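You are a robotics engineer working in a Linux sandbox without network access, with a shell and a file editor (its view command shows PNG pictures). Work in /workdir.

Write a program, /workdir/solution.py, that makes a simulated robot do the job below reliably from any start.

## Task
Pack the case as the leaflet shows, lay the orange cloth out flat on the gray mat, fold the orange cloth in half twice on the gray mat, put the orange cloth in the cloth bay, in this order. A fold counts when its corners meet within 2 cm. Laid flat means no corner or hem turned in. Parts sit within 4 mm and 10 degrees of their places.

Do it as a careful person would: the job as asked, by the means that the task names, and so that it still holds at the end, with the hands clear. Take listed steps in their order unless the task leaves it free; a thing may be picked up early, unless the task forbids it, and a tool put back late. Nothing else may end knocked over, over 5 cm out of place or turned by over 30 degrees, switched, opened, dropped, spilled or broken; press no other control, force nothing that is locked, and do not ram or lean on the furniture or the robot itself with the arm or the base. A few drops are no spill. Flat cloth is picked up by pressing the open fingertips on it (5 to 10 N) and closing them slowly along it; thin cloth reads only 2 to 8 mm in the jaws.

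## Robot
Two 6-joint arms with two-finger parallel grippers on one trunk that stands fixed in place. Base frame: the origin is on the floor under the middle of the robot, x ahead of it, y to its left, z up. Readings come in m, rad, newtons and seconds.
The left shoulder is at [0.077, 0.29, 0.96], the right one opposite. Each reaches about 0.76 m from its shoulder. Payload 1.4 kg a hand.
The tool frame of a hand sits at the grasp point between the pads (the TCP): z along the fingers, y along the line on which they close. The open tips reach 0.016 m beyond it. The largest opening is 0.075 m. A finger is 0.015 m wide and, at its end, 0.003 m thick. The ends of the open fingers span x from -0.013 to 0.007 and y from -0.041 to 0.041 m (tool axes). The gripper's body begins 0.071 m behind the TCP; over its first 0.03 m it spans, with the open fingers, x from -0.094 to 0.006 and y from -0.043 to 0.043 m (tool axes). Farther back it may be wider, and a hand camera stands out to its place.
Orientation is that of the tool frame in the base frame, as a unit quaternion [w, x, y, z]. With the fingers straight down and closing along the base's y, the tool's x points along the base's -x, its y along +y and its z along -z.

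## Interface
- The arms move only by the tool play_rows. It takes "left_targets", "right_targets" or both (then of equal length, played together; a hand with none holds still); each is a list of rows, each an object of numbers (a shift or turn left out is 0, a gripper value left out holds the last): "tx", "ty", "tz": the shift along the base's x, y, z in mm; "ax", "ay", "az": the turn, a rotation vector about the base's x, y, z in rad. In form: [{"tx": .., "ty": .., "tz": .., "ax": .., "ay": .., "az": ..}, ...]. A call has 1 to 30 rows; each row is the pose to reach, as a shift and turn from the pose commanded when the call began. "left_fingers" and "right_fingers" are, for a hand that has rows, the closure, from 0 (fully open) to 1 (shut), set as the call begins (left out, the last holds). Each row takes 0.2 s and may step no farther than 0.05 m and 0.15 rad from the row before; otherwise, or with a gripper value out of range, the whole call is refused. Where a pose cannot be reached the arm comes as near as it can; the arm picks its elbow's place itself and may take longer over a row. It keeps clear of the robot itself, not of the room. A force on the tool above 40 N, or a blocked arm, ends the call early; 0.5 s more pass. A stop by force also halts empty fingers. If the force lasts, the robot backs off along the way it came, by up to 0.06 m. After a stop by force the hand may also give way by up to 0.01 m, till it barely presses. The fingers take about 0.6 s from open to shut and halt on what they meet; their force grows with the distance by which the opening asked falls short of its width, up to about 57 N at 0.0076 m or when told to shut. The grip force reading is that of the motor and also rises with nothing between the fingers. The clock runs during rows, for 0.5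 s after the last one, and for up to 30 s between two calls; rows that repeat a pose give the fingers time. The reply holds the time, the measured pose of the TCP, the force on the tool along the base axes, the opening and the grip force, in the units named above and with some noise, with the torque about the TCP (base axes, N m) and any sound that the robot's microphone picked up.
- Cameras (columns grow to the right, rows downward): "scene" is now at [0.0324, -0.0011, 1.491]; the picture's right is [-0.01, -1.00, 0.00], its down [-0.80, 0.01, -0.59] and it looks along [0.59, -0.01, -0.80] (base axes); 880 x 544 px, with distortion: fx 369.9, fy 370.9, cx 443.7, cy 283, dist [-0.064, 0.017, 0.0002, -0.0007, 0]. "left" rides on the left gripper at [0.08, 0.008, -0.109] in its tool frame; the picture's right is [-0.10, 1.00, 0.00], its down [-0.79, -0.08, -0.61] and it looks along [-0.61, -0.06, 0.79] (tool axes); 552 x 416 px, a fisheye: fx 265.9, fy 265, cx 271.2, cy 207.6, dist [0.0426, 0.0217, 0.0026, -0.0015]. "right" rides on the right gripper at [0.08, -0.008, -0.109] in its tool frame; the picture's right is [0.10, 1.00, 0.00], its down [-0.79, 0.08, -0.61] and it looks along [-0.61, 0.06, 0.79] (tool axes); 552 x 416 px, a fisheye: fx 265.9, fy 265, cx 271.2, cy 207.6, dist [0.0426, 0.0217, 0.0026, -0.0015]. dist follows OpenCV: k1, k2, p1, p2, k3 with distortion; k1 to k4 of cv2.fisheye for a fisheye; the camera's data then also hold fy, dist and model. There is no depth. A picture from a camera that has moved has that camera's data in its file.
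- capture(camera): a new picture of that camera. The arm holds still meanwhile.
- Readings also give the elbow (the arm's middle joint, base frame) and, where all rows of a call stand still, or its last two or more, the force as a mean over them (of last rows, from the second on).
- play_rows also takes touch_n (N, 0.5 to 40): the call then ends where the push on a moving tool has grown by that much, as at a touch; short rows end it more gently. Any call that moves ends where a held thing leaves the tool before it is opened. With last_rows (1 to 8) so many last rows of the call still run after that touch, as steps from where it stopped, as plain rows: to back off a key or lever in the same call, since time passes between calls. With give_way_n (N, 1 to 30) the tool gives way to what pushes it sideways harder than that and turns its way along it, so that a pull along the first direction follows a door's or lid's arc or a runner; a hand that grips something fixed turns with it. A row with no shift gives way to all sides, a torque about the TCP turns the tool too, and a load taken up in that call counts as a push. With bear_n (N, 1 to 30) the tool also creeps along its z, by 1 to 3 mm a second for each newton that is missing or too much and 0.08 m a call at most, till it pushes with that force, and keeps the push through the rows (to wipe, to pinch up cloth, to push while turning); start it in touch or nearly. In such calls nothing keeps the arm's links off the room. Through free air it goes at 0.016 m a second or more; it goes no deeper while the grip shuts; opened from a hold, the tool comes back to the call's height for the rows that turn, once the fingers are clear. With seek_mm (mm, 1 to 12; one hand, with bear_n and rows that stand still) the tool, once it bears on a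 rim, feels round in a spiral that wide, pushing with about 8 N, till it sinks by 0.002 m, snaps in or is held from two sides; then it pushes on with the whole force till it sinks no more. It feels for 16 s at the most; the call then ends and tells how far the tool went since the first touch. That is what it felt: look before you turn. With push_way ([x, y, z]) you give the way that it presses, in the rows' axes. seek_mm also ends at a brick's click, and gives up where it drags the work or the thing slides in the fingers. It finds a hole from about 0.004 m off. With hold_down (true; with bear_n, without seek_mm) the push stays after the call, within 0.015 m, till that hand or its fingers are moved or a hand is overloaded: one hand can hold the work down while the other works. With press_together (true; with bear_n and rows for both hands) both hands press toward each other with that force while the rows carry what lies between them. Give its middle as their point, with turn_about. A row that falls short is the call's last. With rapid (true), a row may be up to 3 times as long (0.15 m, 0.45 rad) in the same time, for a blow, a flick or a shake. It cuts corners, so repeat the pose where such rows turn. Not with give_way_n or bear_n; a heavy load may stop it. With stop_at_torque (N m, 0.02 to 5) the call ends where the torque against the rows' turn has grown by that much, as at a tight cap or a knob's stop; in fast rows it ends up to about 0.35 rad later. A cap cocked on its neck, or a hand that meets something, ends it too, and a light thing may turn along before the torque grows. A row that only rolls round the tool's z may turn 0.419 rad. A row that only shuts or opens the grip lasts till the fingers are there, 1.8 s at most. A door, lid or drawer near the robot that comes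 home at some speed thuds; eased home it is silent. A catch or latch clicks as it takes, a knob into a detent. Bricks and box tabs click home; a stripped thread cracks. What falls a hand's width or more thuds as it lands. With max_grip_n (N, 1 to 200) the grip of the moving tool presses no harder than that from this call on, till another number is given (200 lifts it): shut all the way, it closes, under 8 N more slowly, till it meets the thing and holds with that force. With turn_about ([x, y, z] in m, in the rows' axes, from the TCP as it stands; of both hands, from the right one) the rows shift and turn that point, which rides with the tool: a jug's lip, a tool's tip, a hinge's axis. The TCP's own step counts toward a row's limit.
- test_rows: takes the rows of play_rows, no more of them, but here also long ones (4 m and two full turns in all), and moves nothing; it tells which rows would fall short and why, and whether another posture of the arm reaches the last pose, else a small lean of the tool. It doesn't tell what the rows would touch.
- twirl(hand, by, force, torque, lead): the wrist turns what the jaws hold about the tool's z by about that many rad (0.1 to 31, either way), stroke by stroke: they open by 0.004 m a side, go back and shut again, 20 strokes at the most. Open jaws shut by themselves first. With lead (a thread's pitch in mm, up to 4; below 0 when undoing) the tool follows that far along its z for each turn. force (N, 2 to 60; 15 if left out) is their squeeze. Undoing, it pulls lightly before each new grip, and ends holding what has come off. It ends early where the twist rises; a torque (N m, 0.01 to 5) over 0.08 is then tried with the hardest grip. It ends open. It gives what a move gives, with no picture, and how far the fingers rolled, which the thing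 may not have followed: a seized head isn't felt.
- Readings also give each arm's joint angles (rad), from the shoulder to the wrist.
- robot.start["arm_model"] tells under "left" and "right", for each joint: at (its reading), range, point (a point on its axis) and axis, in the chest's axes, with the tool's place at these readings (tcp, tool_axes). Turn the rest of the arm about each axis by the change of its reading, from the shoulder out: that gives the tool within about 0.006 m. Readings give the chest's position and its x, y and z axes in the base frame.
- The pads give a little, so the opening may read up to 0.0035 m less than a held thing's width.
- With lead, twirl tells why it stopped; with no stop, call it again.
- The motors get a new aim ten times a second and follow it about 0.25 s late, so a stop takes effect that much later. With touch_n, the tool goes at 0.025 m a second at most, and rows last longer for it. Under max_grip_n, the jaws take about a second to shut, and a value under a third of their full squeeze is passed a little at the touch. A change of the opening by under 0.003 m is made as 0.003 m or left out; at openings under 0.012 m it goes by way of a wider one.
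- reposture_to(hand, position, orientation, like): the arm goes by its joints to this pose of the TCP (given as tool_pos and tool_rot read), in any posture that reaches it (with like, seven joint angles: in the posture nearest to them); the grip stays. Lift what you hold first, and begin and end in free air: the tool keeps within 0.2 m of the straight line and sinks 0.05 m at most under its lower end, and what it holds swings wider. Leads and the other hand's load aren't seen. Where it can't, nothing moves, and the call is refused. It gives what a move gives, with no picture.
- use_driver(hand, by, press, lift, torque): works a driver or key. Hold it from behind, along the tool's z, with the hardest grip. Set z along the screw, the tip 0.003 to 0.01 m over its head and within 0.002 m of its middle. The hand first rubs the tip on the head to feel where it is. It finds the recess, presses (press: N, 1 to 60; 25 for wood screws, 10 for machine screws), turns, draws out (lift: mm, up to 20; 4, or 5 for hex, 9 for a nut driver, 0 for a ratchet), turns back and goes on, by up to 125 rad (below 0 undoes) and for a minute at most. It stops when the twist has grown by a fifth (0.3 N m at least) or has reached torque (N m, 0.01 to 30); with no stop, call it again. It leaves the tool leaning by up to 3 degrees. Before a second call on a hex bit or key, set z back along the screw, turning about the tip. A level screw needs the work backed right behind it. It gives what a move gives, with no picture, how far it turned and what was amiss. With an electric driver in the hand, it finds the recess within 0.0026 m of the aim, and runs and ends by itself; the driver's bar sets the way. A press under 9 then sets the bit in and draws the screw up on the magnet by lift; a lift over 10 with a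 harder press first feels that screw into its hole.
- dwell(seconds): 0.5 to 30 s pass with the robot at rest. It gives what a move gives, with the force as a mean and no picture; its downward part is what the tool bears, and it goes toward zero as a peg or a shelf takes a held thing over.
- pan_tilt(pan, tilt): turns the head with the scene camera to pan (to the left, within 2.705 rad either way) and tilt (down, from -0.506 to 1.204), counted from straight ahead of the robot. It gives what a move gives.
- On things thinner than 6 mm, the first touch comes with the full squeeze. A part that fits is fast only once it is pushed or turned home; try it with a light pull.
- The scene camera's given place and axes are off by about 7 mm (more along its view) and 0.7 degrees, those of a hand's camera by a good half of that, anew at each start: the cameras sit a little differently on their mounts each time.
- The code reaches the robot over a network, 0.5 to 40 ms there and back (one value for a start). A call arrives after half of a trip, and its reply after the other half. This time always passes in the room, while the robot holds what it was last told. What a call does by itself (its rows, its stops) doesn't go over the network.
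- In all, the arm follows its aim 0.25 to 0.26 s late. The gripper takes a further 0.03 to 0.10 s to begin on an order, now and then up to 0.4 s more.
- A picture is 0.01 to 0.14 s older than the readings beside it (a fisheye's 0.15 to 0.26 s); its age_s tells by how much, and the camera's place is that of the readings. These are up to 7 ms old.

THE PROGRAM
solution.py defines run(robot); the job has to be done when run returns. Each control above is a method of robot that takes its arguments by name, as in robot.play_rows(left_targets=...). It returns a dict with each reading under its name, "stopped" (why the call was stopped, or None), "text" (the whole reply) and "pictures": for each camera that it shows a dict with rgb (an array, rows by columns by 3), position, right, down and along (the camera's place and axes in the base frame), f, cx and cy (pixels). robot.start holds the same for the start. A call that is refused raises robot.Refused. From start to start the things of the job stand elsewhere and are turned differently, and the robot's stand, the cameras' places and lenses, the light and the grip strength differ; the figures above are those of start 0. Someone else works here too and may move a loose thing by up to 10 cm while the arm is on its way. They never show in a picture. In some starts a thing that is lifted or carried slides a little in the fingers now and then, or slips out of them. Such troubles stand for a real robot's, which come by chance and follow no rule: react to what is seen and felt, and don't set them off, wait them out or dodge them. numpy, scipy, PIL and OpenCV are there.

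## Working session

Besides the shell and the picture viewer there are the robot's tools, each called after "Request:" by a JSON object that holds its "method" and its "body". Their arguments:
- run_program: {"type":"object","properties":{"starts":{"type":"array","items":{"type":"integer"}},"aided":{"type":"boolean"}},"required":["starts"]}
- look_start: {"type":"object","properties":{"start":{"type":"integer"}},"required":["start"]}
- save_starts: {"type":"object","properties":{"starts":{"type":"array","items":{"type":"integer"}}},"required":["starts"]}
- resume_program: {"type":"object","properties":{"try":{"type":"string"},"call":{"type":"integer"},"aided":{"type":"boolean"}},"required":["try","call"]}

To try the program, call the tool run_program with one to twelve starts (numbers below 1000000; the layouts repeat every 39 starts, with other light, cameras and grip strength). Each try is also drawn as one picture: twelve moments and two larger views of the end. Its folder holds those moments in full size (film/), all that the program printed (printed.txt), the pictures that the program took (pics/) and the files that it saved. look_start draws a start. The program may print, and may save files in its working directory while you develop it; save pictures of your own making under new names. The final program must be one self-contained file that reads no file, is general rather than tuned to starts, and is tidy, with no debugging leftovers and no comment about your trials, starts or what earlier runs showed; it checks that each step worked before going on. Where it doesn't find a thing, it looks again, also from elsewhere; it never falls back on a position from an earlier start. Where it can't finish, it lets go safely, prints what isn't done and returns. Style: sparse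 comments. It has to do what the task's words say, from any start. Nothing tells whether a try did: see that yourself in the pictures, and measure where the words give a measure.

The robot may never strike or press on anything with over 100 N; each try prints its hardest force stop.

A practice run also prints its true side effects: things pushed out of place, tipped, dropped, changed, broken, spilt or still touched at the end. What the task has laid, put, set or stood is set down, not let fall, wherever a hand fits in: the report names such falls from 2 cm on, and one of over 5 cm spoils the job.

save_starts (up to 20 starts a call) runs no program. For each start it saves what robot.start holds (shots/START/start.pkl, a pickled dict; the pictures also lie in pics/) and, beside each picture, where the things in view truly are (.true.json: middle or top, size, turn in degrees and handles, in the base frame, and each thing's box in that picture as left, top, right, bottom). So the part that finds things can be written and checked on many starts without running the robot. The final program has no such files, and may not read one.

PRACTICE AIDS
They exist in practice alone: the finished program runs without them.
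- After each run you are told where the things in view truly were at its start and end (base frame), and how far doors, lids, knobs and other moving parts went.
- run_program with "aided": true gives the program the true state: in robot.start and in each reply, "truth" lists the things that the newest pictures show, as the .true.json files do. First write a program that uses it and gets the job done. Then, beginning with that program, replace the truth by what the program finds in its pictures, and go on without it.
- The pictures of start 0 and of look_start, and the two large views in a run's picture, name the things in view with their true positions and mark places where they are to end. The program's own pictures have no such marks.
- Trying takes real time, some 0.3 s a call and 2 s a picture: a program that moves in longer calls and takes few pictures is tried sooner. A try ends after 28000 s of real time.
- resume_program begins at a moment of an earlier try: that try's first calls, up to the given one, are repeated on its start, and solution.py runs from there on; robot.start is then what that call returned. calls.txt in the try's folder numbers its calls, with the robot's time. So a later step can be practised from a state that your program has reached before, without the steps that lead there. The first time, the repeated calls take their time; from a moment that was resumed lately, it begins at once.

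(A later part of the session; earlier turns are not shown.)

```bash
cd /workdir && cat src/h_pinch.py; cat rel.py; cat /tmp/x.py /tmp/full.py
```

```text
NIB, JAWS = vec(0.0, 0.0, 0.014), 0.03
STIFFNESS = vec(75, 75, 75, 15, 15, 15)
# The hand as balls (tool x, y, z, radius), and the arm's as shares of its links (link, share, radius).
HAND_BALLS = np.array([(x, y, -0.085, 0.026) for x in (-0.076, -0.044, -0.012) for y in (-0.032, 0.0, 0.032)]
                      + [(-0.044, 0, -0.135, 0.04), (-0.03, 0, -0.045, 0.038), (-0.008, 0, -0.008, 0.022),
                         (0.045, 0, -0.118, 0.01), (0.086, 0, -0.116, 0.016)])
ARM_BALLS = ((0, 0.3, 0.055), (0, 0.65, 0.055), (1, 0.0, 0.055), (1, 0.35, 0.045), (1, 0.7, 0.045), (2, 0.0, 0.05),
             (2, 1.0, 0.053))
RADII = np.r_[HAND_BALLS[:, 3], [ball[2] for ball in ARM_BALLS]].astype(np.float32)
LEANS, ROLLS = (-0.3, -0.15, 0.0, 0.15, 0.3, 0.45, 0.6, 0.72), (-0.5, -0.25, 0.0, 0.25, 0.5)


def heading_of(way):
    return float(np.arctan2(way[1], way[0]))


def towards(angle):
    return vec(np.cos(angle), np.sin(angle), 0.0)


def nib_poses(point, angles):
    """For rows of yaw, lean and roll: the tool's poses that have the lowest edge of the shut fingertips at the point."""
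    R = Rotation.from_euler("ZYX", np.reshape(angles, (-1, 3)) * (1, -1, -1)).as_matrix() @ DOWN
    T = np.tile(np.eye(4), (len(R), 1, 1))
    T[:, :3, :3] = R
    T[:, :3, 3] = point - R @ NIB - (R[:, 2] @ (FINGER_FACE[:2] - NIB).T).min(1)[:, None] * UP
    return T


def lowering(yaw, way):
    """The sign of the roll that lowers the finger on this side."""
    return np.sign(towards(yaw + np.pi / 2) @ way)


def balls_of(arm, T):
    """The middles of the balls that stand for the arm, for each of the tool's poses."""
    joints = arm.chain.postures(T)[2]
    links = [joints[:, k] * (1 - share) + joints[:, k + 1] * share for k, share, _ in ARM_BALLS]
    hand = HAND_BALLS[:, :3] @ T[:, :3, :3].transpose(0, 2, 1) + T[:, None, :3, 3]
    return np.concatenate([hand, np.stack(links, 1)], 1).astype(np.float32)


def arms_apart(first, second):
    """The least gap between two arms, for each pose of the one with each of the other."""
    a, b = first.reshape(-1, 3) - first[0, 0], second.reshape(-1, 3) - first[0, 0]
    distance = np.sqrt(np.maximum(dot(a, a)[:, None] + dot(b, b) - 2 * a @ b.T, 0))
    return (distance.reshape(len(first), len(RADII), len(second), -1) - RADII[:, None, None] - RADII).min((1, 3))


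class Stances:
    """The ways in which a hand can have its tips at a point and slide on: rows of yaw, lean and roll, each with a cost."""

    def __init__(self, arm, point, angles, cost, slide=None):
        self.arm, self.point, self.slides = arm, point, [np.zeros(3)] + ([] if slide is None else [slide])
        margin = np.min([self._margins(nib_poses(point + slide, angles)) for slide in self.slides], 0)
        cost = cost + 0.4 * (np.maximum(0.3 - margin, 0) / 0.25) ** 2
        keep = np.flatnonzero(margin > 0.07)
        keep = keep[np.argsort(cost[keep])][:120]
        self.angles, self.T, self.cost = angles[keep], nib_poses(point, angles)[keep], cost[keep]

    def _margins(self, T):
        q, bend, _ = self.arm.chain.postures(T)
        q, limits = q - self.arm.errors[:6], self.arm.chain.limits
        return np.minimum(np.minimum(q - limits[:, 0], limits[:, 1] - q).min(1), bend - 0.34)

    def sound(self, k, room, opening, rise):
        near, poses = room.around(self.point, 0.3), [shifted(self.T[k], slide) for slide in self.slides]
        return (all(room.clearance(T, opening, near)[0] > 0.009 and room.over_case(T, opening) and self.arm.ease(T) > 0
                    for T in poses) and (not rise or self.arm.ease(shifted(poses[-1], rise * UP)) > -0.03))


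def best_stances(choices, room, opening, rise=0.0):
    """The cheapest stance of each hand that keeps it clear of the room and the other arm, and the cost of them."""
    if not all(len(choice.cost) for choice in choices):
        return None, np.inf
    total = choices[0].cost[:, None] + (choices[1].cost if len(choices) > 1 else 0.0)
    if len(choices) > 1:
        apart = arms_apart(*(balls_of(choice.arm, choice.T) for choice in choices))
        total = np.where(apart > 0.02, total + (np.maximum(0.045 - apart, 0) / 0.02) ** 2, np.inf)
    while np.isfinite(total.min()):
        picks = np.unravel_index(np.argmin(total), total.shape)
        unsound = [n for n, choice in enumerate(choices) if not choice.sound(picks[n], room, opening, rise)]
        if not unsound:
            return [choice.angles[k] for choice, k in zip(choices, picks)], float(total.min())
        for n in unsound:
            np.moveaxis(total, n, 0)[picks[n]] = np.inf
    return None, np.inf


class Handling:
    """How one or two hands pinch the cloth at the first of their points and carry it through the others.

    closings are the headings along which the fingers should close, turns how far the cloth has turned at each point;
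    held gives the stances of hands that hold it already, slides how far they go on from the last point, and dips, for
    each point, toward which side and how far they should roll."""

    def __init__(self, room, routes, closings=None, turns=None, held=None, slides=None, opening=JAWS, slack=0.45,
                 rolls=ROLLS, dips=None):
        self.arms, self.opening, self.slides, self.cost = list(routes), opening, slides or {}, np.inf
        self.routes = {arm: np.array(route) for arm, route in routes.items()}
        self.count = len(self.routes[self.arms[0]])
        self.rolls, self.dips = np.array(rolls), np.zeros((self.count, 3)) if dips is None else dips
        self.turns = turns or {arm: np.zeros(self.count) for arm in self.arms}
        starts = [([held[arm] for arm in self.arms], 0.0)] if held else self._starts(room, closings, slack)
        for first, cost in starts:
            angles, cost = self._follow(room, first, cost)
            if cost < self.cost:
                self.cost, self.angles = cost, {arm: np.array(angles)[:, n] for n, arm in enumerate(self.arms)}

    @property
    def feasible(self):
        return bool(np.isfinite(self.cost))

    def _starts(self, room, closings, slack):
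        grid = np.array(list(itertools.product(np.linspace(-slack, slack, 7), LEANS, (0.0,))))
        cost = (grid[:, 0] / slack) ** 2 + (grid[:, 1] / 0.9) ** 2
        slides = self.slides if self.count == 1 else {}
        choices = [[Stances(arm, self.routes[arm][0], grid + (wrap(closings[arm] + turn), 0, 0), cost, slides.get(arm))
                    for turn in (-np.pi / 2, np.pi / 2)] for arm in self.arms]
        return sorted((best_stances(both, room, self.opening, 0.03) for both in itertools.product(*choices)),
                      key=lambda start: start[1])

    def _follow(self, room, first, total):
        angles = [first]
        for k in range(1, self.count):
            if total >= self.cost:
                return None, np.inf
            choices, last = [], k == self.count - 1
            for n, arm in enumerate(self.arms):
                yaw, before = first[n][0] + self.turns[arm][k], angles[-1][n]
                wanted = vec(yaw, 0, towards(yaw + np.pi / 2) @ self.dips[k])
                steps = np.r_[-0.8, -0.4, -0.2, 0, 0.2, 0.4, 0.8, wanted[0] - before[0] + vec(-0.3, -0.15, 0, 0.15, 0.3)]
                options = np.array(list(itertools.product(before[0] + steps[np.abs(steps) < 1.1], LEANS, wanted[2] + self.rolls)))
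                change = options - before - (self.turns[arm][k] - self.turns[arm][k - 1], 0, 0)
                cost = ((options - wanted) / ((0.25, 0.8, 0.1) if last else (0.8, 1.0, 0.7))) ** 2 + (change / 0.9) ** 2
                choices.append(Stances(arm, self.routes[arm][k], options, cost.sum(1), self.slides.get(arm) if last else None))
            picks, cost = best_stances(choices, room, self.opening if last else 0.0, 0.03 * last)
            angles.append(picks)
            total += cost * (1 if last else 1 / self.count)
        return angles, total

    def shift(self, shifts):
        for arm, shift in shifts.items():
            self.routes[arm] = self.routes[arm] + shift

    def pose(self, arm, k, shift=0.0):
        return nib_poses(self.routes[arm][k] + shift, self.angles[arm][k])[0]

    def poses(self, keys, shift=0.0):
        return {arm: [self.pose(arm, k, shift) for k in keys] for arm in self.arms}

    def above(self, room, k, height, back=0.0):
        """Poses over one of the points, drawn back toward the shoulders, turned as little as may be from those there."""
        grid = np.array(list(itertools.product((-0.3, 0, 0.3), LEANS, ROLLS)))
        choices = []
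        for arm in self.arms:
            options = grid + (self.angles[arm][k][0], 0, 0)
            way = (self.routes[arm][k] - arm.base) * (1, 1, 0)
            point = self.routes[arm][k] + height * UP - unit(way) * np.clip(norm(way) - 0.27, 0, back)
            choices.append(Stances(arm, point, options, np.sum((options - self.angles[arm][k]) ** 2, 1) / 0.2))
        picks = best_stances(choices, room, self.opening)[0] or [self.angles[arm][k] for arm in self.arms]
        return {choice.arm: nib_poses(choice.point, row)[0] for choice, row in zip(choices, picks)}


def pressing(arm, T, force):
    """Joint angles to command so that the tool at this pose pushes with that force."""
    q = arm.joints_for(T, arm.aimed)[0]
    return q + force @ arm.chain.forward(q)[1][:3] / STIFFNESS
# corners relative to the bottom one (LB), in stack order LT RT RB, from fold 2 on
import sys,re,glob,ast,numpy as np
for run in sys.argv[1:]:
  for d in sorted(glob.glob('runs/%s*'%run)):
    rows=[];order=None;out=''
    for l in open(d+'/log.txt'):
        m=re.match(r'\[(\d+) \d+s\] (.*?) ?TRUE open (\S+) top \S+ corners (.*)',l)
        if m:
            c=np.array(ast.literal_eval(m[4])); note=m[2].strip(); last=c
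            if order is not None and np.linalg.norm(c[:,None]-c,axis=2).max()<200 and note!='trailed':
                r=c[order]-c[order[0]]; out+=' | %s %s [%d]'%(note[:3] or '-',' '.join('%d,%d,%d'%tuple(p) for p in r[1:]),np.linalg.norm(c[:,None]-c,axis=2).max())
        elif 'checkpoint flat' in l:
            k=np.argsort(last[:,0]); near=k[:2][np.argsort(last[k[:2],1])]; far=k[2:][np.argsort(last[k[2:],1])]; order=[far[1],near[1],near[0],far[0]]
        elif 'BADFOLD' in l: order=None; out+=' BAD'
        elif order is not None and '  shut' in l and 'f1' in seen: w=l.split(); out+=' {%.1f@%d}'%(float(w[-2])*1000,float(w[-1]))
        elif order is not None and ' area' in l and l.strip().endswith(']') and out: out+=' L'+l.strip().split('[')[-1][:-1].replace('  ',' ')
        if 'checkpoint' in l: seen=l.split()[3]
    if out: print(d[5:],out)
PICS=('arrived','shut')
LIMIT=520
def experiment(robot):
    rig=quick(robot); ClothJob(rig,packed_bodies(rig)).do(); log('DONE')
PICS=('arrived','shut')
LIMIT=520
def experiment(robot): MAIN(robot); log('END')
```

```bash
cd /workdir && python3 rel.py 043 && for s in 1 5 10 12 13; do grep -A14 "checkpoint flat" runs/043_start$s/log.txt | grep -E "TRUE|misses" | cut -c1-190; echo; done
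```

```text
043_start1  {3.6@13} | arr 5,0,-1 7,-10,21 14,-49,31 [59] | - 4,0,0 1,-6,5 -4,-15,4 [17] L138 121 131 134 | shu 3,-2,0 1,-15,4 -3,-30,5 [30] | arr 2,-2,1 1,-14,2 -2,-27,2 [27] | bay 3,-1,1 1,-13,1 -2,-26,1 [26]
043_start10  {3.3@11} | arr 9,-1,2 8,-19,31 17,-24,25 [38] | - 7,-1,2 2,-10,4 1,-24,1 [24] L138 133 132 136 | shu 7,-1,2 4,-15,4 3,-30,2 [30] | arr 4,-1,2 1,-19,4 -2,-35,2 [35] | bay 4,-1,2 0,-19,3 -3,-36,1 [36]
043_start12  {3.4@16} | arr 10,-1,1 8,-55,22 34,-65,19 [75] | - 10,1,1 -11,-9,7 -8,-11,7 [24] L136 125 141 127 | shu 10,2,1 -7,-16,9 -3,-19,9 [26] | arr 7,1,1 -11,-18,7 -7,-21,8 [27] | bay 9,2,1 -10,-16,6 -6,-18,7 [26]
043_start13  {2.8@10} | arr 4,-1,3 4,-35,28 6,-45,32 [55] | - 3,-1,3 -2,-15,7 -3,-14,14 [20] L135 133 130 133 | shu 3,-2,5 -2,-21,8 -5,-37,8 [38] | arr 1,-2,5 0,-21,10 -3,-34,11 [35] | bay 1,-1,4 0,-19,9 -3,-30,9 [31]
043_start2  {7.5@31} | arr 4,-2,2 4,-8,24 -7,-155,-1 [155] | - 3,-2,3 4,-1,9 -8,-156,0 [156] L137 130 131 178 BAD
043_start5  {8.7@47} | arr 14,1,2 9,-7,31 25,-11,28 [39] | - 13,2,3 5,1,5 12,0,7 [13] L137 133 139 129 | shu 14,2,2 6,-1,4 8,-16,5 [19] | arr 13,7,4 6,6,4 7,-15,3 [22] | bay 13,7,4 6,5,4 5,-19,3 [27]
[491 855s] shut TRUE open 0.9300 top 0.7540 corners [[112, 110, 1], [121, -156, 1], [-116, -172, 0], [-131, 93, 1]]
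[496 862s] trailed TRUE open 0.6000 top 0.8530 corners [[-100, 110, 4], [-97, -153, 2], [49, -159, 92], [43, 102, 94]]
[496 862s]    misses {'left': [-12.0, 7.0], 'right': [-11.0, 4.0]}

[486 760s] shut TRUE open 0.9100 top 0.7530 corners [[-145, -171, 0], [-139, 93, 1], [97, 98, 5], [94, -165, 1]]
[491 766s] trailed TRUE open 0.6000 top 0.8610 corners [[0, -149, 97], [-2, 107, 95], [-144, 113, 3], [-145, -148, 8]]
[491 766s]    misses {'left': [-9.0, 7.0], 'right': [-9.0, 5.0]}

[346 567s] shut TRUE open 0.9300 top 0.7540 corners [[107, 114, 2], [123, -150, 1], [-117, -174, 0], [-135, 92, 1]]
[351 574s] trailed TRUE open 0.6100 top 0.8560 corners [[-93, 109, 1], [-85, -152, 10], [55, -155, 94], [54, 104, 96]]
[351 574s]    misses {'left': [-12.0, 3.0], 'right': [-6.0, 0.0]}

[405 632s] shut TRUE open 0.9100 top 0.7510 corners [[104, 114, 1], [114, -148, 1], [-125, -162, 0], [-130, 100, 0]]
[410 639s] trailed TRUE open 0.6000 top 0.8560 corners [[-100, 112, 2], [-97, -147, 1], [47, -151, 96], [40, 101, 99]]
[410 639s]    misses {'left': [-13.0, 5.0], 'right': [-9.0, 5.0]}

[437 722s] shut TRUE open 0.9200 top 0.7560 corners [[98, 150, 1], [99, -117, 5], [-134, -121, 0], [-138, 143, 1]]
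[442 729s] trailed TRUE open 0.5800 top 0.8560 corners [[-89, 159, 1], [-89, -106, 1], [51, -101, 91], [47, 158, 90]]
[442 729s]    misses {'left': [-4.0, 4.0], 'right': [-4.0, -3.0]}
```

```bash
cd /workdir && cat src/c_arm.py
```

```text
OPEN, TIP = 0.075, 0.016
# A finger's outline: (tool x, distance outward from its inner face, tool z).
FINGER_BACK = np.array([[0.0053, 0.0028, 0.0154], [0.0054, 0.0076, -0.0116], [0.0059, 0.0231, -0.0504]])
FINGER_FACE = np.array([[0.0043, 0.0004, 0.0165], [-0.0078, -0.0002, 0.0135], [-0.0466, 0.0019, -0.0303]])
FINGER_ROOT = np.array([[0.006, 0.025, -0.066], [0.006, 0.0, -0.066], [-0.075, 0.0, -0.066], [-0.075, 0.025, -0.066]])
CAMERA_AT = {"left": vec(0.080, 0.008, -0.1096), "right": vec(0.080, -0.008, -0.1096)}


def on_finger(points, side, width):
    return points * (1, side, 1) + (0, side * width / 2, 0)


def finger_edges(width):
    edges = []
    for side in (-1, 1):
        back, face = on_finger(FINGER_BACK, side, width), on_finger(FINGER_FACE, side, width)
        edges += [line_edge(back[k], back[k + 1], (0, side, 0), ANY, count) for k, count in enumerate((10, 22))]
        edges += [line_edge(face[k], face[k + 1], (0, -side, 0), ANY, count) for k, count in enumerate((4, 20))]
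        edges.append(np.tile(np.r_[(back[0] + face[0]) / 2, 0, 1, 0, UP, ANY, 0], (3, 1)))
    return np.vstack(edges)


def twist_rates(point, origin, axes=np.eye(3)):
    """How a pose at the point moves with shifts along, and turns about, the axes through the origin."""
    return np.block([[axes, np.cross(axes.T, point - origin).T], [np.zeros((3, 3)), axes]])


class Arm:
    """One arm: its readings, its commanded pose and a learnt map from readings to the tool's true pose."""

    # Spreads of the joints' zeros, sag and play; the base, the links and the tool; a passing local error.
    DOUBT = np.r_[[0.05] * 6, [0.03] * 6, [0.002] * 6, [0.015] * 6,
                  ([0.002] * 3 + [0.004] * 3) * 4, [0.002] * 3, [0.008] * 3, [0.0005] * 3, [0.002] * 3]

    def __init__(self, name, start):
        self.name = name
        self.side = 1 if name == "left" else -1
        self.chain = Chain(start["arm_model"][name], pose(start["chest position"], np.array(start["chest axes"]).T))
        self.base = self.chain.points[0]
        self.q, self.heading = self.chain.home, np.zeros(6)
        self.lag = vec(0.005, 0.010, 0.009, 0.007, 0.005, 0.008)
        self.forget()
        self.take(start)
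        self.command, self.aimed, self.way = self.chain.tool.copy(), self.q, np.zeros(6)
        self.told_mount = inverse(self.command) @ View(start["pictures"][name]).told
        self.mount = pose(CAMERA_AT[name], self.told_mount[:3, :3])

    def forget(self):
        self.errors, self.cov = np.zeros(len(self.DOUBT)), np.diag(self.DOUBT ** 2)

    def recall(self, view):
        """Takes up the readings at which a picture was made."""
        self.set_reading(self.chain.forward(view.q)[0], view.q)
        self.heading, self.width = view.heading, view.opening

    def take(self, reply):
        """Takes in the readings of a reply."""
        w, x, y, z = reply[self.name + "_tool_rot"]
        self.width = reply[self.name + "_gripper_width"]
        self.squeeze = reply[self.name + "_gripper_force"]
        self.force = np.array(reply.get(self.name + "_mean force", reply[self.name + "_contact_force"]), float)
        joints = np.array(reply[self.name + "_joint angles"])[self.chain.used]
        self.set_reading(pose(reply[self.name + "_tool_pos"], Rotation.from_quat([x, y, z, w]).as_matrix()), joints)

    def set_reading(self, T, near):
        q = self.chain.solve(T, near)[0]
        keep = np.exp(-norm(q - self.q) / 0.6)
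        self.errors[-6:] *= keep
        self.cov[-6:] *= keep
        self.cov[:, -6:] *= keep
        self.cov[-6:, -6:] += np.diag(self.DOUBT[-6:] ** 2) * (1 - keep ** 2)
        self.heading = np.clip(self.heading + (q - self.q) / 0.01, -1, 1)
        self.q, self.read = q, T

    def rest_at(self, command):
        """Goes on from where the arm stands, after a move that did not end where it was aimed."""
        self.command, self.aimed = command, self.q
        self.way = np.clip((self.chain.solve(command, self.q)[0] - self.q) / self.lag, -1, 1)

    def _model(self, q, heading):
        """The true tool pose at these readings, its Jacobian and its rates by the learnt errors."""
        T, J, points = self.chain.forward(q)
        masses = np.array([points[2], points[3], apply(T, (-0.035, 0, -0.09))])
        share = np.array([[0, 0, 0], [0.8, 0.8, 1], [0, 0.8, 1], [0, 0, 1], [0, 0, 1], [0, 0, 1]])
        lever = np.sum(share[..., None] * (masses - points[:, None]), 1)
        load = np.sum(J[3:].T * np.cross(lever, -UP), 1) / 0.3 - (0, 2, 1.6, 0, 0, 0)
        e = self.errors
        T, J, points = self.chain.forward(q + e[:6] + e[6:12] * load + e[12:18] * heading)
        at = T[:3, 3]
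        rates = [J, J * load, J * heading, twist_rates(at, self.base)]
        for i in range(1, 5):
            axis, link = J[3:, i], unit(np.cross(J[3:, i], np.cross(points[i + 1] - points[i], J[3:, i])))
            rates.append(twist_rates(at, points[i], np.c_[axis, link, np.cross(axis, link)]))
        rates = np.hstack(rates + [twist_rates(at, at, T[:3, :3]), np.eye(6)])
        return nudged(T, rates[:, 18:] @ e[18:]), J, rates

    def true_at(self, q):
        return self._model(q, self.heading)[0]

    @property
    def T(self):
        return self.true_at(self.q)

    @property
    def at(self):
        return self.T[:3, 3]

    def doubt(self):
        rates = self._model(self.q, self.heading)[2]
        return rates @ self.cov @ rates.T

    def learn(self, T, information):
        """Takes in a measured true pose of the tool."""
        noise = np.linalg.inv(information + np.eye(6)) + spread(0.0002, 0.0008)
        before = self.errors.copy()
        for _ in range(3):
            guess, _, rates = self._model(self.q, self.heading)
            gain = self.cov @ rates.T @ np.linalg.inv(rates @ self.cov @ rates.T + noise)
            self.errors = before + gain @ (gap(guess, T) + rates @ (self.errors - before))
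        self.cov = self.cov - gain @ rates @ self.cov
        self.cov = (self.cov + self.cov.T) / 2

    def joints_for(self, T, near=None):
        """The readings at which the tool truly has this pose, and their margin to the joints' ends."""
        if near is None:
            near = self.guess(T)
        aim, margin = self.chain.forward(near)[0], -1.0
        for _ in range(4):
            miss = gap(self.true_at(near), T)
            aim = nudged(aim, miss)
            near, margin = self.chain.solve(aim, near)
            if norm(miss) < 0.004 or margin <= -1:
                break
        return near, margin

    def guess(self, T):
        """Joint angles from which the solver finds the elbow-up posture."""
        q, bend, _ = self.chain.postures(T)
        return q[0] - self.errors[:6] + vec(0, -0.5, 1, -0.5, 0, 0) * max(0.5 - bend[0], 0)

    def ease(self, T):
        """How far the joints stay from their ends and the elbow from straight at this pose; negative: out of reach."""
        q, margin = self.joints_for(T)
        shoulder, elbow, wrist = self.chain.forward(q)[2][1:4]
        return min(margin - 0.06, np.arccos(unit(elbow - shoulder) @ unit(wrist - elbow)) - 0.4)

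    def hide_fingers(self, view):
        T, width = view.T @ inverse(self.mount), view.opening
        for side in (-1, 1):
            view.cover(apply(T, on_finger(np.vstack([FINGER_BACK[:2], FINGER_FACE]), side, width)), 2)
            view.cover(apply(T, on_finger(np.vstack([FINGER_BACK[1:], FINGER_FACE[2:], FINGER_ROOT]), side, width)))
        rail = np.array([(0.008, y, -0.064) for y in np.linspace(-0.065, 0.065, 5)]
                        + [(0.008, y, -0.16) for y in (-0.06, 0.0, 0.06)])
        view.cover(apply(T, rail))

    def fit_mount(self, views):
        """Finds where the camera sits from the fingers' outline in its pictures."""
        T, cov = pose(self.mount[:3, 3]), spread(0.004, 0.005)
        for view in views:
            view.T = self.mount

        def edges_of(moved, view):
            return placed(finger_edges(view.opening), moved @ inverse(T))

        fit = Fit(views, edges_of, search_pose(views, edges_of, T, cov), cov, (4, 3, 2, 2), T)
        if fit.share > 0.4:
            self.mount = T @ inverse(fit.T) @ self.mount
        return fit.share > 0.4


class Unfinished(Exception):
    """A step that could not be done."""


class Rig:
    """The robot, moved and seen in the frame of the workplace."""

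    ROW_KEYS = ("tx", "ty", "tz", "ax", "ay", "az")

    def __init__(self, robot):
        self.robot = robot
        self.arms = {name: Arm(name, robot.start) for name in HANDS}
        self.left, self.right = self.arms["left"], self.arms["right"]
        self.site, self.reply, self.scene_fix = None, robot.start, np.eye(4)

    def _take(self, reply):
        self.reply = reply
        for arm in self.arms.values():
            arm.take(reply)
        return reply

    def _rows(self, arm, poses):
        return [dict(zip(self.ROW_KEYS, map(float, gap(arm.command, T) * (1e3, 1e3, 1e3, 1, 1, 1)))) for T in poses]

    @staticmethod
    def _commands(arm, path, pace):
        """Poses to command for a path of joint angles, each joint led by what its friction holds it back."""
        poses, last, way = [], arm.command, arm.way
        for before, q in zip([arm.aimed] + path, path):
            way = np.clip(way + (q - before) / 0.0015, -1, 1)
            T = arm.chain.forward(q + arm.lag * way)[0]
            step = gap(last, T)
            last = nudged(last, step / max(1.0, norm(step[:3]) / 0.049 / pace, norm(step[3:]) / 0.148 / pace))
            poses.append(last)
        return poses, way

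    def play(self, paths, opening=None, free=True, **options):
        """Plays paths of joint angles, {arm: [q, ...]}; returns why it stopped, or None."""
        count = max(len(path) for path in paths.values())
        for first in range(0, count, 30):
            call, plans = dict(options), {}
            for arm, path in paths.items():
                path = (list(path) + [path[-1]] * count)[first:min(first + 30, count)]
                plans[arm] = (arm.command, path[-1], *self._commands(arm, path, 3 if options.get("rapid") else 1))
                call[arm.name + "_targets"] = self._rows(arm, plans[arm][2])
                width = opening.get(arm) if isinstance(opening, dict) else opening
                if width is not None:
                    call[arm.name + "_fingers"] = float(np.clip(1 - width / OPEN, 0, 1))
            reply = self._take(self.robot.play_rows(**call))
            stopped = reply["stopped"] or ("as far as the arm can" in reply["text"] and "the arm fell short") or None
            for arm, (began, goal, poses, way) in plans.items():
                if stopped:
                    arm.rest_at(arm.read if "measured" in stopped else self._command_at_stop(arm, [began] + poses))
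                else:
                    arm.command, arm.aimed, arm.way = poses[-1], goal, way
                    if free:
                        self._trim(arm, goal)
            if stopped:
                return stopped
        return None

    @staticmethod
    def _command_at_stop(arm, poses):
        line = np.array([T[:3, 3] for T in poses])
        nearest = poses[int(np.argmin(np.linalg.norm(line - arm.read[:3, 3], axis=1)))]
        way = unit(line[-1] - line[0])
        return shifted(nearest, way * (way @ (arm.read[:3, 3] - nearest[:3, 3])))

    @staticmethod
    def _trim(arm, goal):
        """Puts a part of the last miss down to a commanded pose that is not where it was thought to be."""
        miss = gap(arm.chain.forward(goal)[0], arm.read)
        arm.command = nudged(arm.command, miss * (0.8 if norm(miss[:3]) > 0.006 else 0.25))

    @staticmethod
    def counts(marks, step):
        """Rows needed between the poses, each a step (or 3.5 times that in rad) long."""
        ways = [gap(a, b) for a, b in zip(marks, marks[1:])]
        return [int(np.ceil(max(norm(way[:3]) / step, norm(way[3:]) / min(3.5 * step + 0.02, 0.12), 1e-6)))
                for way in ways]

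    def line(self, arm, poses, step=0.03, start=None, counts=None):
        """Joint angles along straight lines through the poses."""
        path, q = [], arm.aimed if start is None else start
        marks = [arm.true_at(q)] + list(poses)
        for now, T, count in zip(marks, poses, self.counts(marks, step) if counts is None else counts):
            for k in range(count):
                q, margin = arm.joints_for(nudged(now, gap(now, T) * (k + 1) / count), q)
                if margin < -0.03:
                    raise Unfinished("a pose is out of the %s arm's reach" % arm.name)
                path.append(q)
        return path

    def lines(self, routes, step=0.03, rest=0):
        """Paths that take the arms through their poses, {arm: [T, ...]}, in step with each other."""
        counts = np.max([self.counts([arm.true_at(arm.aimed)] + poses, step) for arm, poses in routes.items()], 0)
        paths = {arm: self.line(arm, poses, counts=counts) for arm, poses in routes.items()}
        return {arm: path + path[-1:] * rest for arm, path in paths.items()}

    def swing(self, arm, T, step=0.04, start=None):
        """Joint angles along an easy arc to the pose."""
        q = arm.aimed if start is None else start
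        goal, margin = arm.joints_for(T)
        if margin < -0.03:
            raise Unfinished("a pose is out of the %s arm's reach" % arm.name)
        marks = [arm.chain.forward(q + (goal - q) * s)[0] for s in np.linspace(0, 1, 7)]
        ways = np.array([gap(a, b) for a, b in zip(marks, marks[1:])])
        cost = np.maximum(np.linalg.norm(ways[:, :3], axis=1) / step, np.linalg.norm(ways[:, 3:], axis=1) / (3 * step))
        count = int(np.ceil(6 * cost.max() + 1e-6))
        return [q + (goal - q) * s for s in np.r_[np.arange(1, count), count - 0.3, count] / count]

    def move(self, arm, poses, step=0.03, opening=None, rest=0, **options):
        path = self.line(arm, poses, step)
        return self.play({arm: path + path[-1:] * rest}, opening, **options)

    def go(self, goals, opening=None, step=0.04):
        return self.play({arm: (path := self.swing(arm, T, step)) + path[-1:] for arm, T in goals.items()}, opening)

    def hold(self, arms, opening=None, rows=1, **options):
        """Stands still, so that the fingers can act."""
        call = dict(options)
        for arm in arms:
            call[arm.name + "_targets"] = [{"tx": 0.0}] * rows
            if opening is not None:
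                call[arm.name + "_fingers"] = float(np.clip(1 - opening / OPEN, 0, 1))
        return self._take(self.robot.play_rows(**call))

    def line_up(self, arm, T, tolerance, tries=4):
        """Comes down onto a pose by the same short way each time, aiming off by what it missed the time before."""
        aim, aside = T, 0.002 * unit(np.cross(UP, T[:3, 3] - arm.base))
        for _ in range(tries):
            top = shifted(aim, aside + 0.007 * UP)
            stopped = self.move(arm, [top, top, shifted(aim, 0.004 * UP), aim], 0.02, rest=1, free=False)
            miss = gap(arm.T, T)
            log('   line up', miss * 1000)  # DEV
            if stopped or norm(miss[:3] * (1, 1, 0.4)) < tolerance:
                break
            aim = nudged(aim, miss * (0.85 if norm(miss[:3]) > 0.0025 else 0.4))
        return stopped

    def reachable(self, arm, path):
        """Whether the robot itself finds these joint angles in reach and clear of its own body."""
        picks = [path[i] for i in np.unique(np.linspace(0, len(path) - 1, 30).astype(int))]
        rows = self._rows(arm, [arm.chain.forward(q)[0] for q in picks])
        try:
            return "short" not in self.robot.test_rows(**{arm.name + "_targets": rows})["text"]
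        except self.robot.Refused:
            return False

    def snapshot(self, arm):
        view = View(self.robot.capture(camera=arm.name)["pictures"][arm.name])
        arm.set_reading(view.told @ inverse(arm.told_mount), arm.q)
        view.q, view.heading, view.opening = arm.q, arm.heading, arm.width
        return view

    def look(self, arm, covers=(), pressing=False):
        """A picture from the arm's camera. The fixtures in it refine what is known of the arm, unless a load bends it."""
        return self.register(arm, self.snapshot(arm), covers, pressing)

    def register(self, arm, view, covers=(), pressing=False):
        view.T = arm.T @ arm.mount
        arm.hide_fingers(view)
        open_view = view.blind
        for body in covers:
            view.cover(body)
        cov = 2 * arm.doubt() + (spread(0.003, 0.012) if pressing else spread(0.0007, 0.003))
        vague = np.sqrt(np.trace(cov[3:, 3:])) > 0.014
        fit = self.site.locate(view, arm.at, cov, search=vague)
        if not fit.good and not vague:
            fit = self.site.locate(view, arm.at, 9 * cov, search=True)
        if fit.good and not pressing:
            arm.learn(view.T @ inverse(arm.mount), fit.information / 2)
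            view.T = arm.T @ arm.mount
        view.tool, view.blind, view.located = view.T @ inverse(arm.mount), open_view, fit.good
        return view

    def scene(self):
        view = View(self.robot.capture(camera="scene")["pictures"]["scene"])
        view.T = view.told @ self.scene_fix
        if self.site is None:
            self.site = Site(view)
        else:
            self.site.locate(view, apply(self.site.poses["case"], TABLE_Z * UP), spread(0.003, 0.004))
        self.scene_fix = inverse(view.told) @ view.T
        return view

    def face(self, point):
        """Turns the head to a point."""
        way = point - View(self.robot.start["pictures"]["scene"]).eye
        tilt = np.arctan2(-way[2], np.hypot(way[0], way[1]))
        self._take(self.robot.pan_tilt(pan=float(np.arctan2(way[1], way[0])), tilt=float(min(tilt, 1.2))))

    def park(self, arms, opening=None):
        """Swings the arms out to the sides, out of the scene camera's way."""
        self.go({arm: pose(arm.base * (1, 1, 0) + (0.05, 0.27 * arm.side, 0.96), facing_down(1.4 * arm.side))
                 for arm in arms}, opening)

    def hover(self, arm, point, yaw=0.0, lean=0.0):
        """The most upright pose in reach at a point; yaw and lean count from the arm's own direction."""
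        bearing = np.arctan2(*(point - arm.base)[1::-1])
        for extra in np.arange(0.0, 1.0, 0.1):
            T = pose(point, rot_z(bearing) @ rot([0, -lean - extra, 0]) @ facing_down(yaw))
            if arm.ease(T) > 0.06:
                break
        return T

    def calibrate(self):
        """Finds the fixtures, then learns each arm's errors from pictures of them. Returns all the views."""
        self.go({arm: shifted(arm.T, (0, 0, max(0.0, 0.97 - arm.at[2]))) for arm in self.arms.values()}, OPEN)
        self.park(self.arms.values())
        for point in ((0.36, -0.14), (0.4, 0.0), (0.33, -0.25), (0.3, -0.1)):
            self.face(vec(*point, TABLE_Z))
            self.site = None
            overview = self.scene()
            if self.site.found:
                break
        else:
            raise Unfinished("the case and the mat were not found")
        case, mat = self.site.poses["case"], self.site.poses["mat"]
        tours = {
            self.right: [(case, (-0.03, -0.03, 0.93), 0.0, 0.075), (case, (-0.05, 0.02, 0.88), 0.9, 0.05),
                         (case, (0.06, -0.21, 0.95), 0.5, 0.075), (case, (-0.02, -0.25, 0.95), -0.9, 0.04),
                         (case, (-0.04, -0.26, 0.96), 1.2, 0.075)],
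            self.left: [(mat, (-0.03, -0.17, 0.95), -0.5, 0.075), (mat, (-0.02, -0.1, 0.9), 0.3, 0.04),
                        (mat, (0.02, 0.0, 0.96), 0.0, 0.06), (mat, (-0.04, 0.1, 0.92), -1.0, 0.075)]}
        views = {}
        for arm, tour in tours.items():
            views[arm] = []
            for frame, point, yaw, opening in tour:
                self.go({arm: self.hover(arm, apply(frame, point), yaw)}, opening)
                views[arm].append(self.snapshot(arm))
            self.park([arm], OPEN)
        for arm in tours:
            if not arm.fit_mount(views[arm]):
                raise Unfinished("the %s hand's fingers were not made out" % arm.name)
        for final in (False, True):
            for arm in tours:
                arm.forget()
                for view in views[arm]:
                    arm.recall(view)
                    self.register(arm, view)
                arm.take(self.reply)
            located = [overview] + [view for arm in tours for view in views[arm] if view.located]
            for _ in range(0 if final else 3):
                self.site.adjust(located)
        self.scene_fix = inverse(overview.told) @ overview.T
        if any(sum(view.located for view in views[arm]) < 2 for arm in tours):
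            raise Unfinished("the hands' cameras did not find the case and the mat")
        return [overview] + views[self.right]
```

```bash
cd /workdir && grep -h " found " runs/043_start*/log.txt | awk '{print $4,$5,$(NF-1),$NF}' | sort -k4 -n | head -14; grep -h " near " runs/043_start*/log.txt | awk '{print $4,$5,$(NF-3),$(NF-2),$(NF-1),$NF}' | sort -k4 -n | head -14; for s in 1 3 9; do echo == $s; grep -E "SETBACK|missing|not as before|found|checkpoint packed" runs/043_start$s/log.txt | tail -8 | cut -c1-170; done
```

```text
red leader 0.5966 0.1716
red leader 0.5770 0.1751
red leader 0.6535 0.1767
red leader 0.5765 0.1817
red leader 0.5943 0.1847
red leader 0.5377 0.1910
red leader 0.6468 0.2070
red leader 0.5743 0.2083
red leader 0.5906 0.2109
red leader 0.6561 0.2293
red leader 0.5633 0.2294
red leader 0.6242 0.2390
red leader 0.4693 0.2516
red leader 0.5615 0.2615
red leader 0.2919 0.0438 1.0000 True
red leader 0.3702 0.0518 1.0000 True
red leader 0.1750 0.0579 1.0000 True
red leader 0.2809 0.0626 1.0000 False
red leader 0.2083 0.0658 1.0000 True
red leader 0.4443 0.0673 1.0000 True
red leader 0.2878 0.0696 1.0000 False
red leader 0.2435 0.0742 1.0000 False
red leader 0.2838 0.0749 1.0000 True
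red leader 0.2640 0.0831 1.0000 False
red leader 0.4838 0.0865 1.0000 False
red leader 0.2457 0.0894 1.0000 True
red leader 0.2421 0.0985 1.0000 True
red leader 0.2365 0.1000 1.0000 True
== 1
[24 50s] found swab tube [ 0.4451 -0.5356  0.7547] up -0.0314 0.8966 0.6070
[24 50s] found cleaner bottle [ 0.5408 -0.4171  0.7871] up 1.0000 0.7943 0.4629
[324 486s] missing ['red leader roll']
[345 536s] found red leader roll [0.3881 0.1713 0.748 ] up 1.0000 0.6242 0.2390
[358 574s] SETBACK the red leader roll was not gripped
[379 625s] found red leader roll [0.3938 0.1331 0.7479] up 1.0000 0.5770 0.1751
[393 657s] SETBACK the red leader roll was not gripped
[401 677s] checkpoint packed call 401
== 3
[524 1052s] found red leader roll [0.4494 0.08   0.748 ] up 1.0000 0.5765 0.1817
[538 1083s] SETBACK the red leader roll was not gripped
[559 1133s] found red leader roll [0.4343 0.0838 0.7479] up 1.0000 0.6561 0.2293
[574 1166s] SETBACK the red leader roll was not gripped
[595 1217s] found red leader roll [0.4454 0.1034 0.748 ] up 1.0000 0.5743 0.2083
[609 1252s] SETBACK the red leader roll was not gripped
[630 1303s] found red leader roll [0.4518 0.112  0.748 ] up 1.0000 0.5906 0.2109
[642 1335s] SETBACK the red leader roll was not gripped
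== 9
[24 50s] found red leader roll [ 0.3853 -0.5684  0.748 ] up 1.0000 0.8874 0.4110
[24 50s] found splicing block [ 0.4931 -0.5619  0.7548] up 1.0000 0.9434 0.8306
[24 50s] found oil bottle [ 0.2134 -0.4508  0.7859] up 1.0000 0.5288 0.5276
[24 50s] found head brush [ 0.354  -0.3918  0.784 ] up 1.0000 0.4218 0.5258
[24 50s] found green leader roll [ 0.276  -0.5631  0.7481] up 1.0000 0.7925 0.4819
[24 50s] found swab tube [ 0.3131 -0.4673  0.788 ] up 1.0000 0.7703 0.5222
[24 50s] found cleaner bottle [ 0.298  -0.3885  0.7872] up 1.0000 0.7794 0.4848
[30 86s] not as before splicing roll -0.3156 1.0000 0.2078 0.1579 [-20.8989  -6.3113  -0.072 ]
```

```bash
cd /workdir && grep -h " found " runs/04[0-3]_start*/log.txt runs/01[0-9]_start*/log.txt | awk '$1 ~ /\[2[0-9]/ && length($1)<4 {print $4,$5,$(NF-1),$NF}' | sort -k4 -n | head -12; echo; grep -h " near " runs/043_start*/log.txt | awk '{n=substr($1,2)+0; if (n<300) print $4,$5,$(NF-3),$(NF-2),$(NF-1),$NF}' | sort -k4 -n | head -14; cat /tmp/det.py | head -40; cat src/d_parts.py | sed -n 60,131p
```

```text
green leader 0.7204 0.3647
green leader 0.8043 0.3838
red leader 0.8874 0.4110
green leader 0.7267 0.4311
green leader 0.8492 0.4478
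red leader 0.8436 0.4485
cleaner bottle 0.7814 0.4628
cleaner bottle 0.7943 0.4629
red leader 0.8662 0.4669
green leader 0.7952 0.4674
green leader 0.7925 0.4819
cleaner bottle 0.7794 0.4848

red leader 0.2640 0.0831 1.0000 False
red leader 0.2421 0.0985 1.0000 True
red leader 0.3370 0.1072 1.0000 False
red leader 0.3006 0.1340 1.0000 True
splicing roll 0.3437 0.2651 1.0000 True
green leader 0.5495 0.3452 1.0000 True
green leader 0.7388 0.3854 1.0000 True
green leader 0.6275 0.3914 1.0000 False
green leader 0.6595 0.3929 1.0000 True
red leader 0.6612 0.3929 1.0000 False
splicing roll 0.6562 0.4010 1.0000 True
green leader 0.6362 0.4048 1.0000 True
splicing roll 0.4060 0.4069 1.0000 False
swab tube 0.7171 0.4069 1.0000 True
from dev import *
import sys
for s in [int(a) for a in sys.argv[1:]] or STARTS:
    site,views,d=load_cp(glob.glob(f'runs/*_start{s}/cp_cal.pkl')[-1])
    views=[v for v in views if getattr(v,'located',1)]
    P=true_parts(s,site); spots=table_spots(site); t=time.time(); out=[]
    for n,sh in SHAPES.items():
        S=seek(views,site,sh,spots); b=S[0]; c,yaw,tilt=P[n]
        e=(b.centre-c)*1000; tl=np.degrees(np.arccos(np.clip(b.T[2,2],-1,1)))
        other=[x for x in S[1:] if norm(x.centre-b.centre)>.015 or x.T[:3,2]@b.T[:3,2]<.7]
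        if n=='splicing block': out.append('groove %s %s'%(sh.grooved(views,b.T),sh.grooved(views,b.T@pose(.03*UP,rot([np.pi,0,0])))))
        if '-v' in os.environ.get('V','') or norm(e)>3 or abs(tl-tilt)>5 or b.score<.9 or (other and b.score-other[0].score<.25): out.append('%s%s %.1f,%.1f t%d/%d c%.2f e%.2f n%.1f 2nd %.2f'%('!!' if norm(e)>3 or abs(tl-tilt)>5 else '',n[:3]+n.split()[-1][0],norm(e[:2]),e[2],tl,tilt,b.colour,b.fit.share,b.sight,b.score-other[0].score if other else 9))
    print(s,'%.0fs'%(time.time()-t),' | '.join(out),flush=True)
        return placed(edges[~self._inside(sight).any(1)], T)

    def rests(self):
        """The poses in which it can rest at the origin, and the period of each about the vertical."""
        if self.bore:
            return [(np.eye(4), 0.0)]
        return [(np.eye(4), 0.0), (pose((-self.height / 2, 0, self.radius), rot([0, np.pi / 2, 0])), 2 * np.pi)]


class Block:
    """The splicing block. Its faces are mirrors: only the one that looks up has a colour of its own."""

    half, height, radius, bore, groove = vec(0.034, 0.011, 0.015), 0.030, 0.011, 0.0, 0.003
    spins, holds = (0.0, np.pi), (0.026, 0.028)

    def __init__(self):
        middle = self.half[2] * UP
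        lattice = np.mgrid[-1:1:35j, -1:1:7j, -1:1:7j].reshape(3, -1).T
        self.hull = lattice[(np.abs(lattice) > 0.99).sum(1) > 1] * self.half + middle
        faces = [(axis, side) for axis in (1, 2) for side in (-1, 1)]
        grid = np.array(list(itertools.product(np.linspace(-0.92, 0.92, 10), (-0.8, -0.5, 0.5, 0.8))))
        self.skin = np.vstack([np.insert(grid, axis, side, 1) for axis, side in faces]) * self.half + middle
        self.normals = np.repeat([side * np.eye(3)[axis] for axis, side in faces], len(grid), 0)
        self.skin_paints = ["steel"] * len(self.skin)

    def edges(self, T, view):
        axis = 1 + int(abs(T[2, 2]) > abs(T[2, 1]))
        up, across = np.eye(3)[axis] * np.sign(T[2, axis]), np.eye(3)[3 - axis]
        middle, along = self.half[2] * UP + up * self.half, vec(1, 0, 0)
        edges = []
        for side in (-1, 1):
            for out, way, count in ((across, along, 20), (along, across, 8)):
                centre = middle + side * out * self.half
                edges.append(line_edge(centre - 0.9 * way * self.half, centre + 0.9 * way * self.half, side * out,
                                       ANY, count))
            if unit(apply(inverse(T), view.eye) - self.height * UP)[2] > 0.25:
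                end = vec(0.9 * self.half[0], side * self.groove, self.height)
                edges.append(line_edge(end * (-1, 1, 1), end, (0, side, 0), BRIGHTER, 14))
        return placed(np.vstack(edges), T)

    def rests(self):
        return [(np.eye(4), np.pi), (pose((0, self.half[2], self.half[1]), rot([np.pi / 2, 0, 0])), np.pi)]

    def grooved(self, views, T):
        """How much darker than its flanks the groove shows at this pose; None if that face is in no view."""
        points = apply(T, np.stack(np.meshgrid(np.linspace(-0.028, 0.028, 15), (-0.007, 0.0, 0.007), self.height),
                                   -1)[:, :, 0])
        depths = []
        for view in views:
            pixels = view.project(points)
            if unit(view.eye - points[1, 7]) @ T[:3, 2] > 0.2:
                light = np.log(sample(view.tones(0.8), pixels)[..., 0])[:, view.sees(pixels).all(0)]
                depths += list(np.minimum(light[0], light[2]) - light[1])
        return float(np.median(depths)) if len(depths) > 6 else None


def roll(radius, paint):
    return Lathe((11.5, 13), (0, 11, None), (0, radius, paint), (16, radius, paint), (16, 13, paint), (16, 11, "tan"))


SHAPES = {
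    "splicing roll": roll(20, "white"), "red leader roll": roll(24, "red"), "green leader roll": roll(24, "green"),
    "splicing block": Block(),
    "oil bottle": Lathe((32, 35), (0, 0, None), (0, 12, None), (18, 12, "amber"), (40, 12, "cream"),
                        (44, 12, "amber"), (51, 7, "amber"), (61, 6.8, "black"), (74, 2, "black"), (74, 0, "black")),
    "head brush": Lathe((31, 33), (0, 0, None), (0, 10.3, None), (38, 10.3, "brown"), (42, 8, "brown"),
                        (53, 7, None), (70, 9.5, "tan"), (70, 0, "tan")),
    "swab tube": Lathe((40, 50), (0, 0, None), (0, 14.6, None), (23, 14.6, "purple"), (50, 14.6, "cream"),
                       (78, 14.8, "purple"), (78, 0, "purple")),
    "cleaner bottle": Lathe((36, 42), (0, 0, None), (0, 17, None), (18, 17, "white"), (48, 17, "sky"), (53, 17, "white"),
                            (61, 9.5, "white"), (76, 9.5, "blue"), (76, 0, "blue")),
}
```

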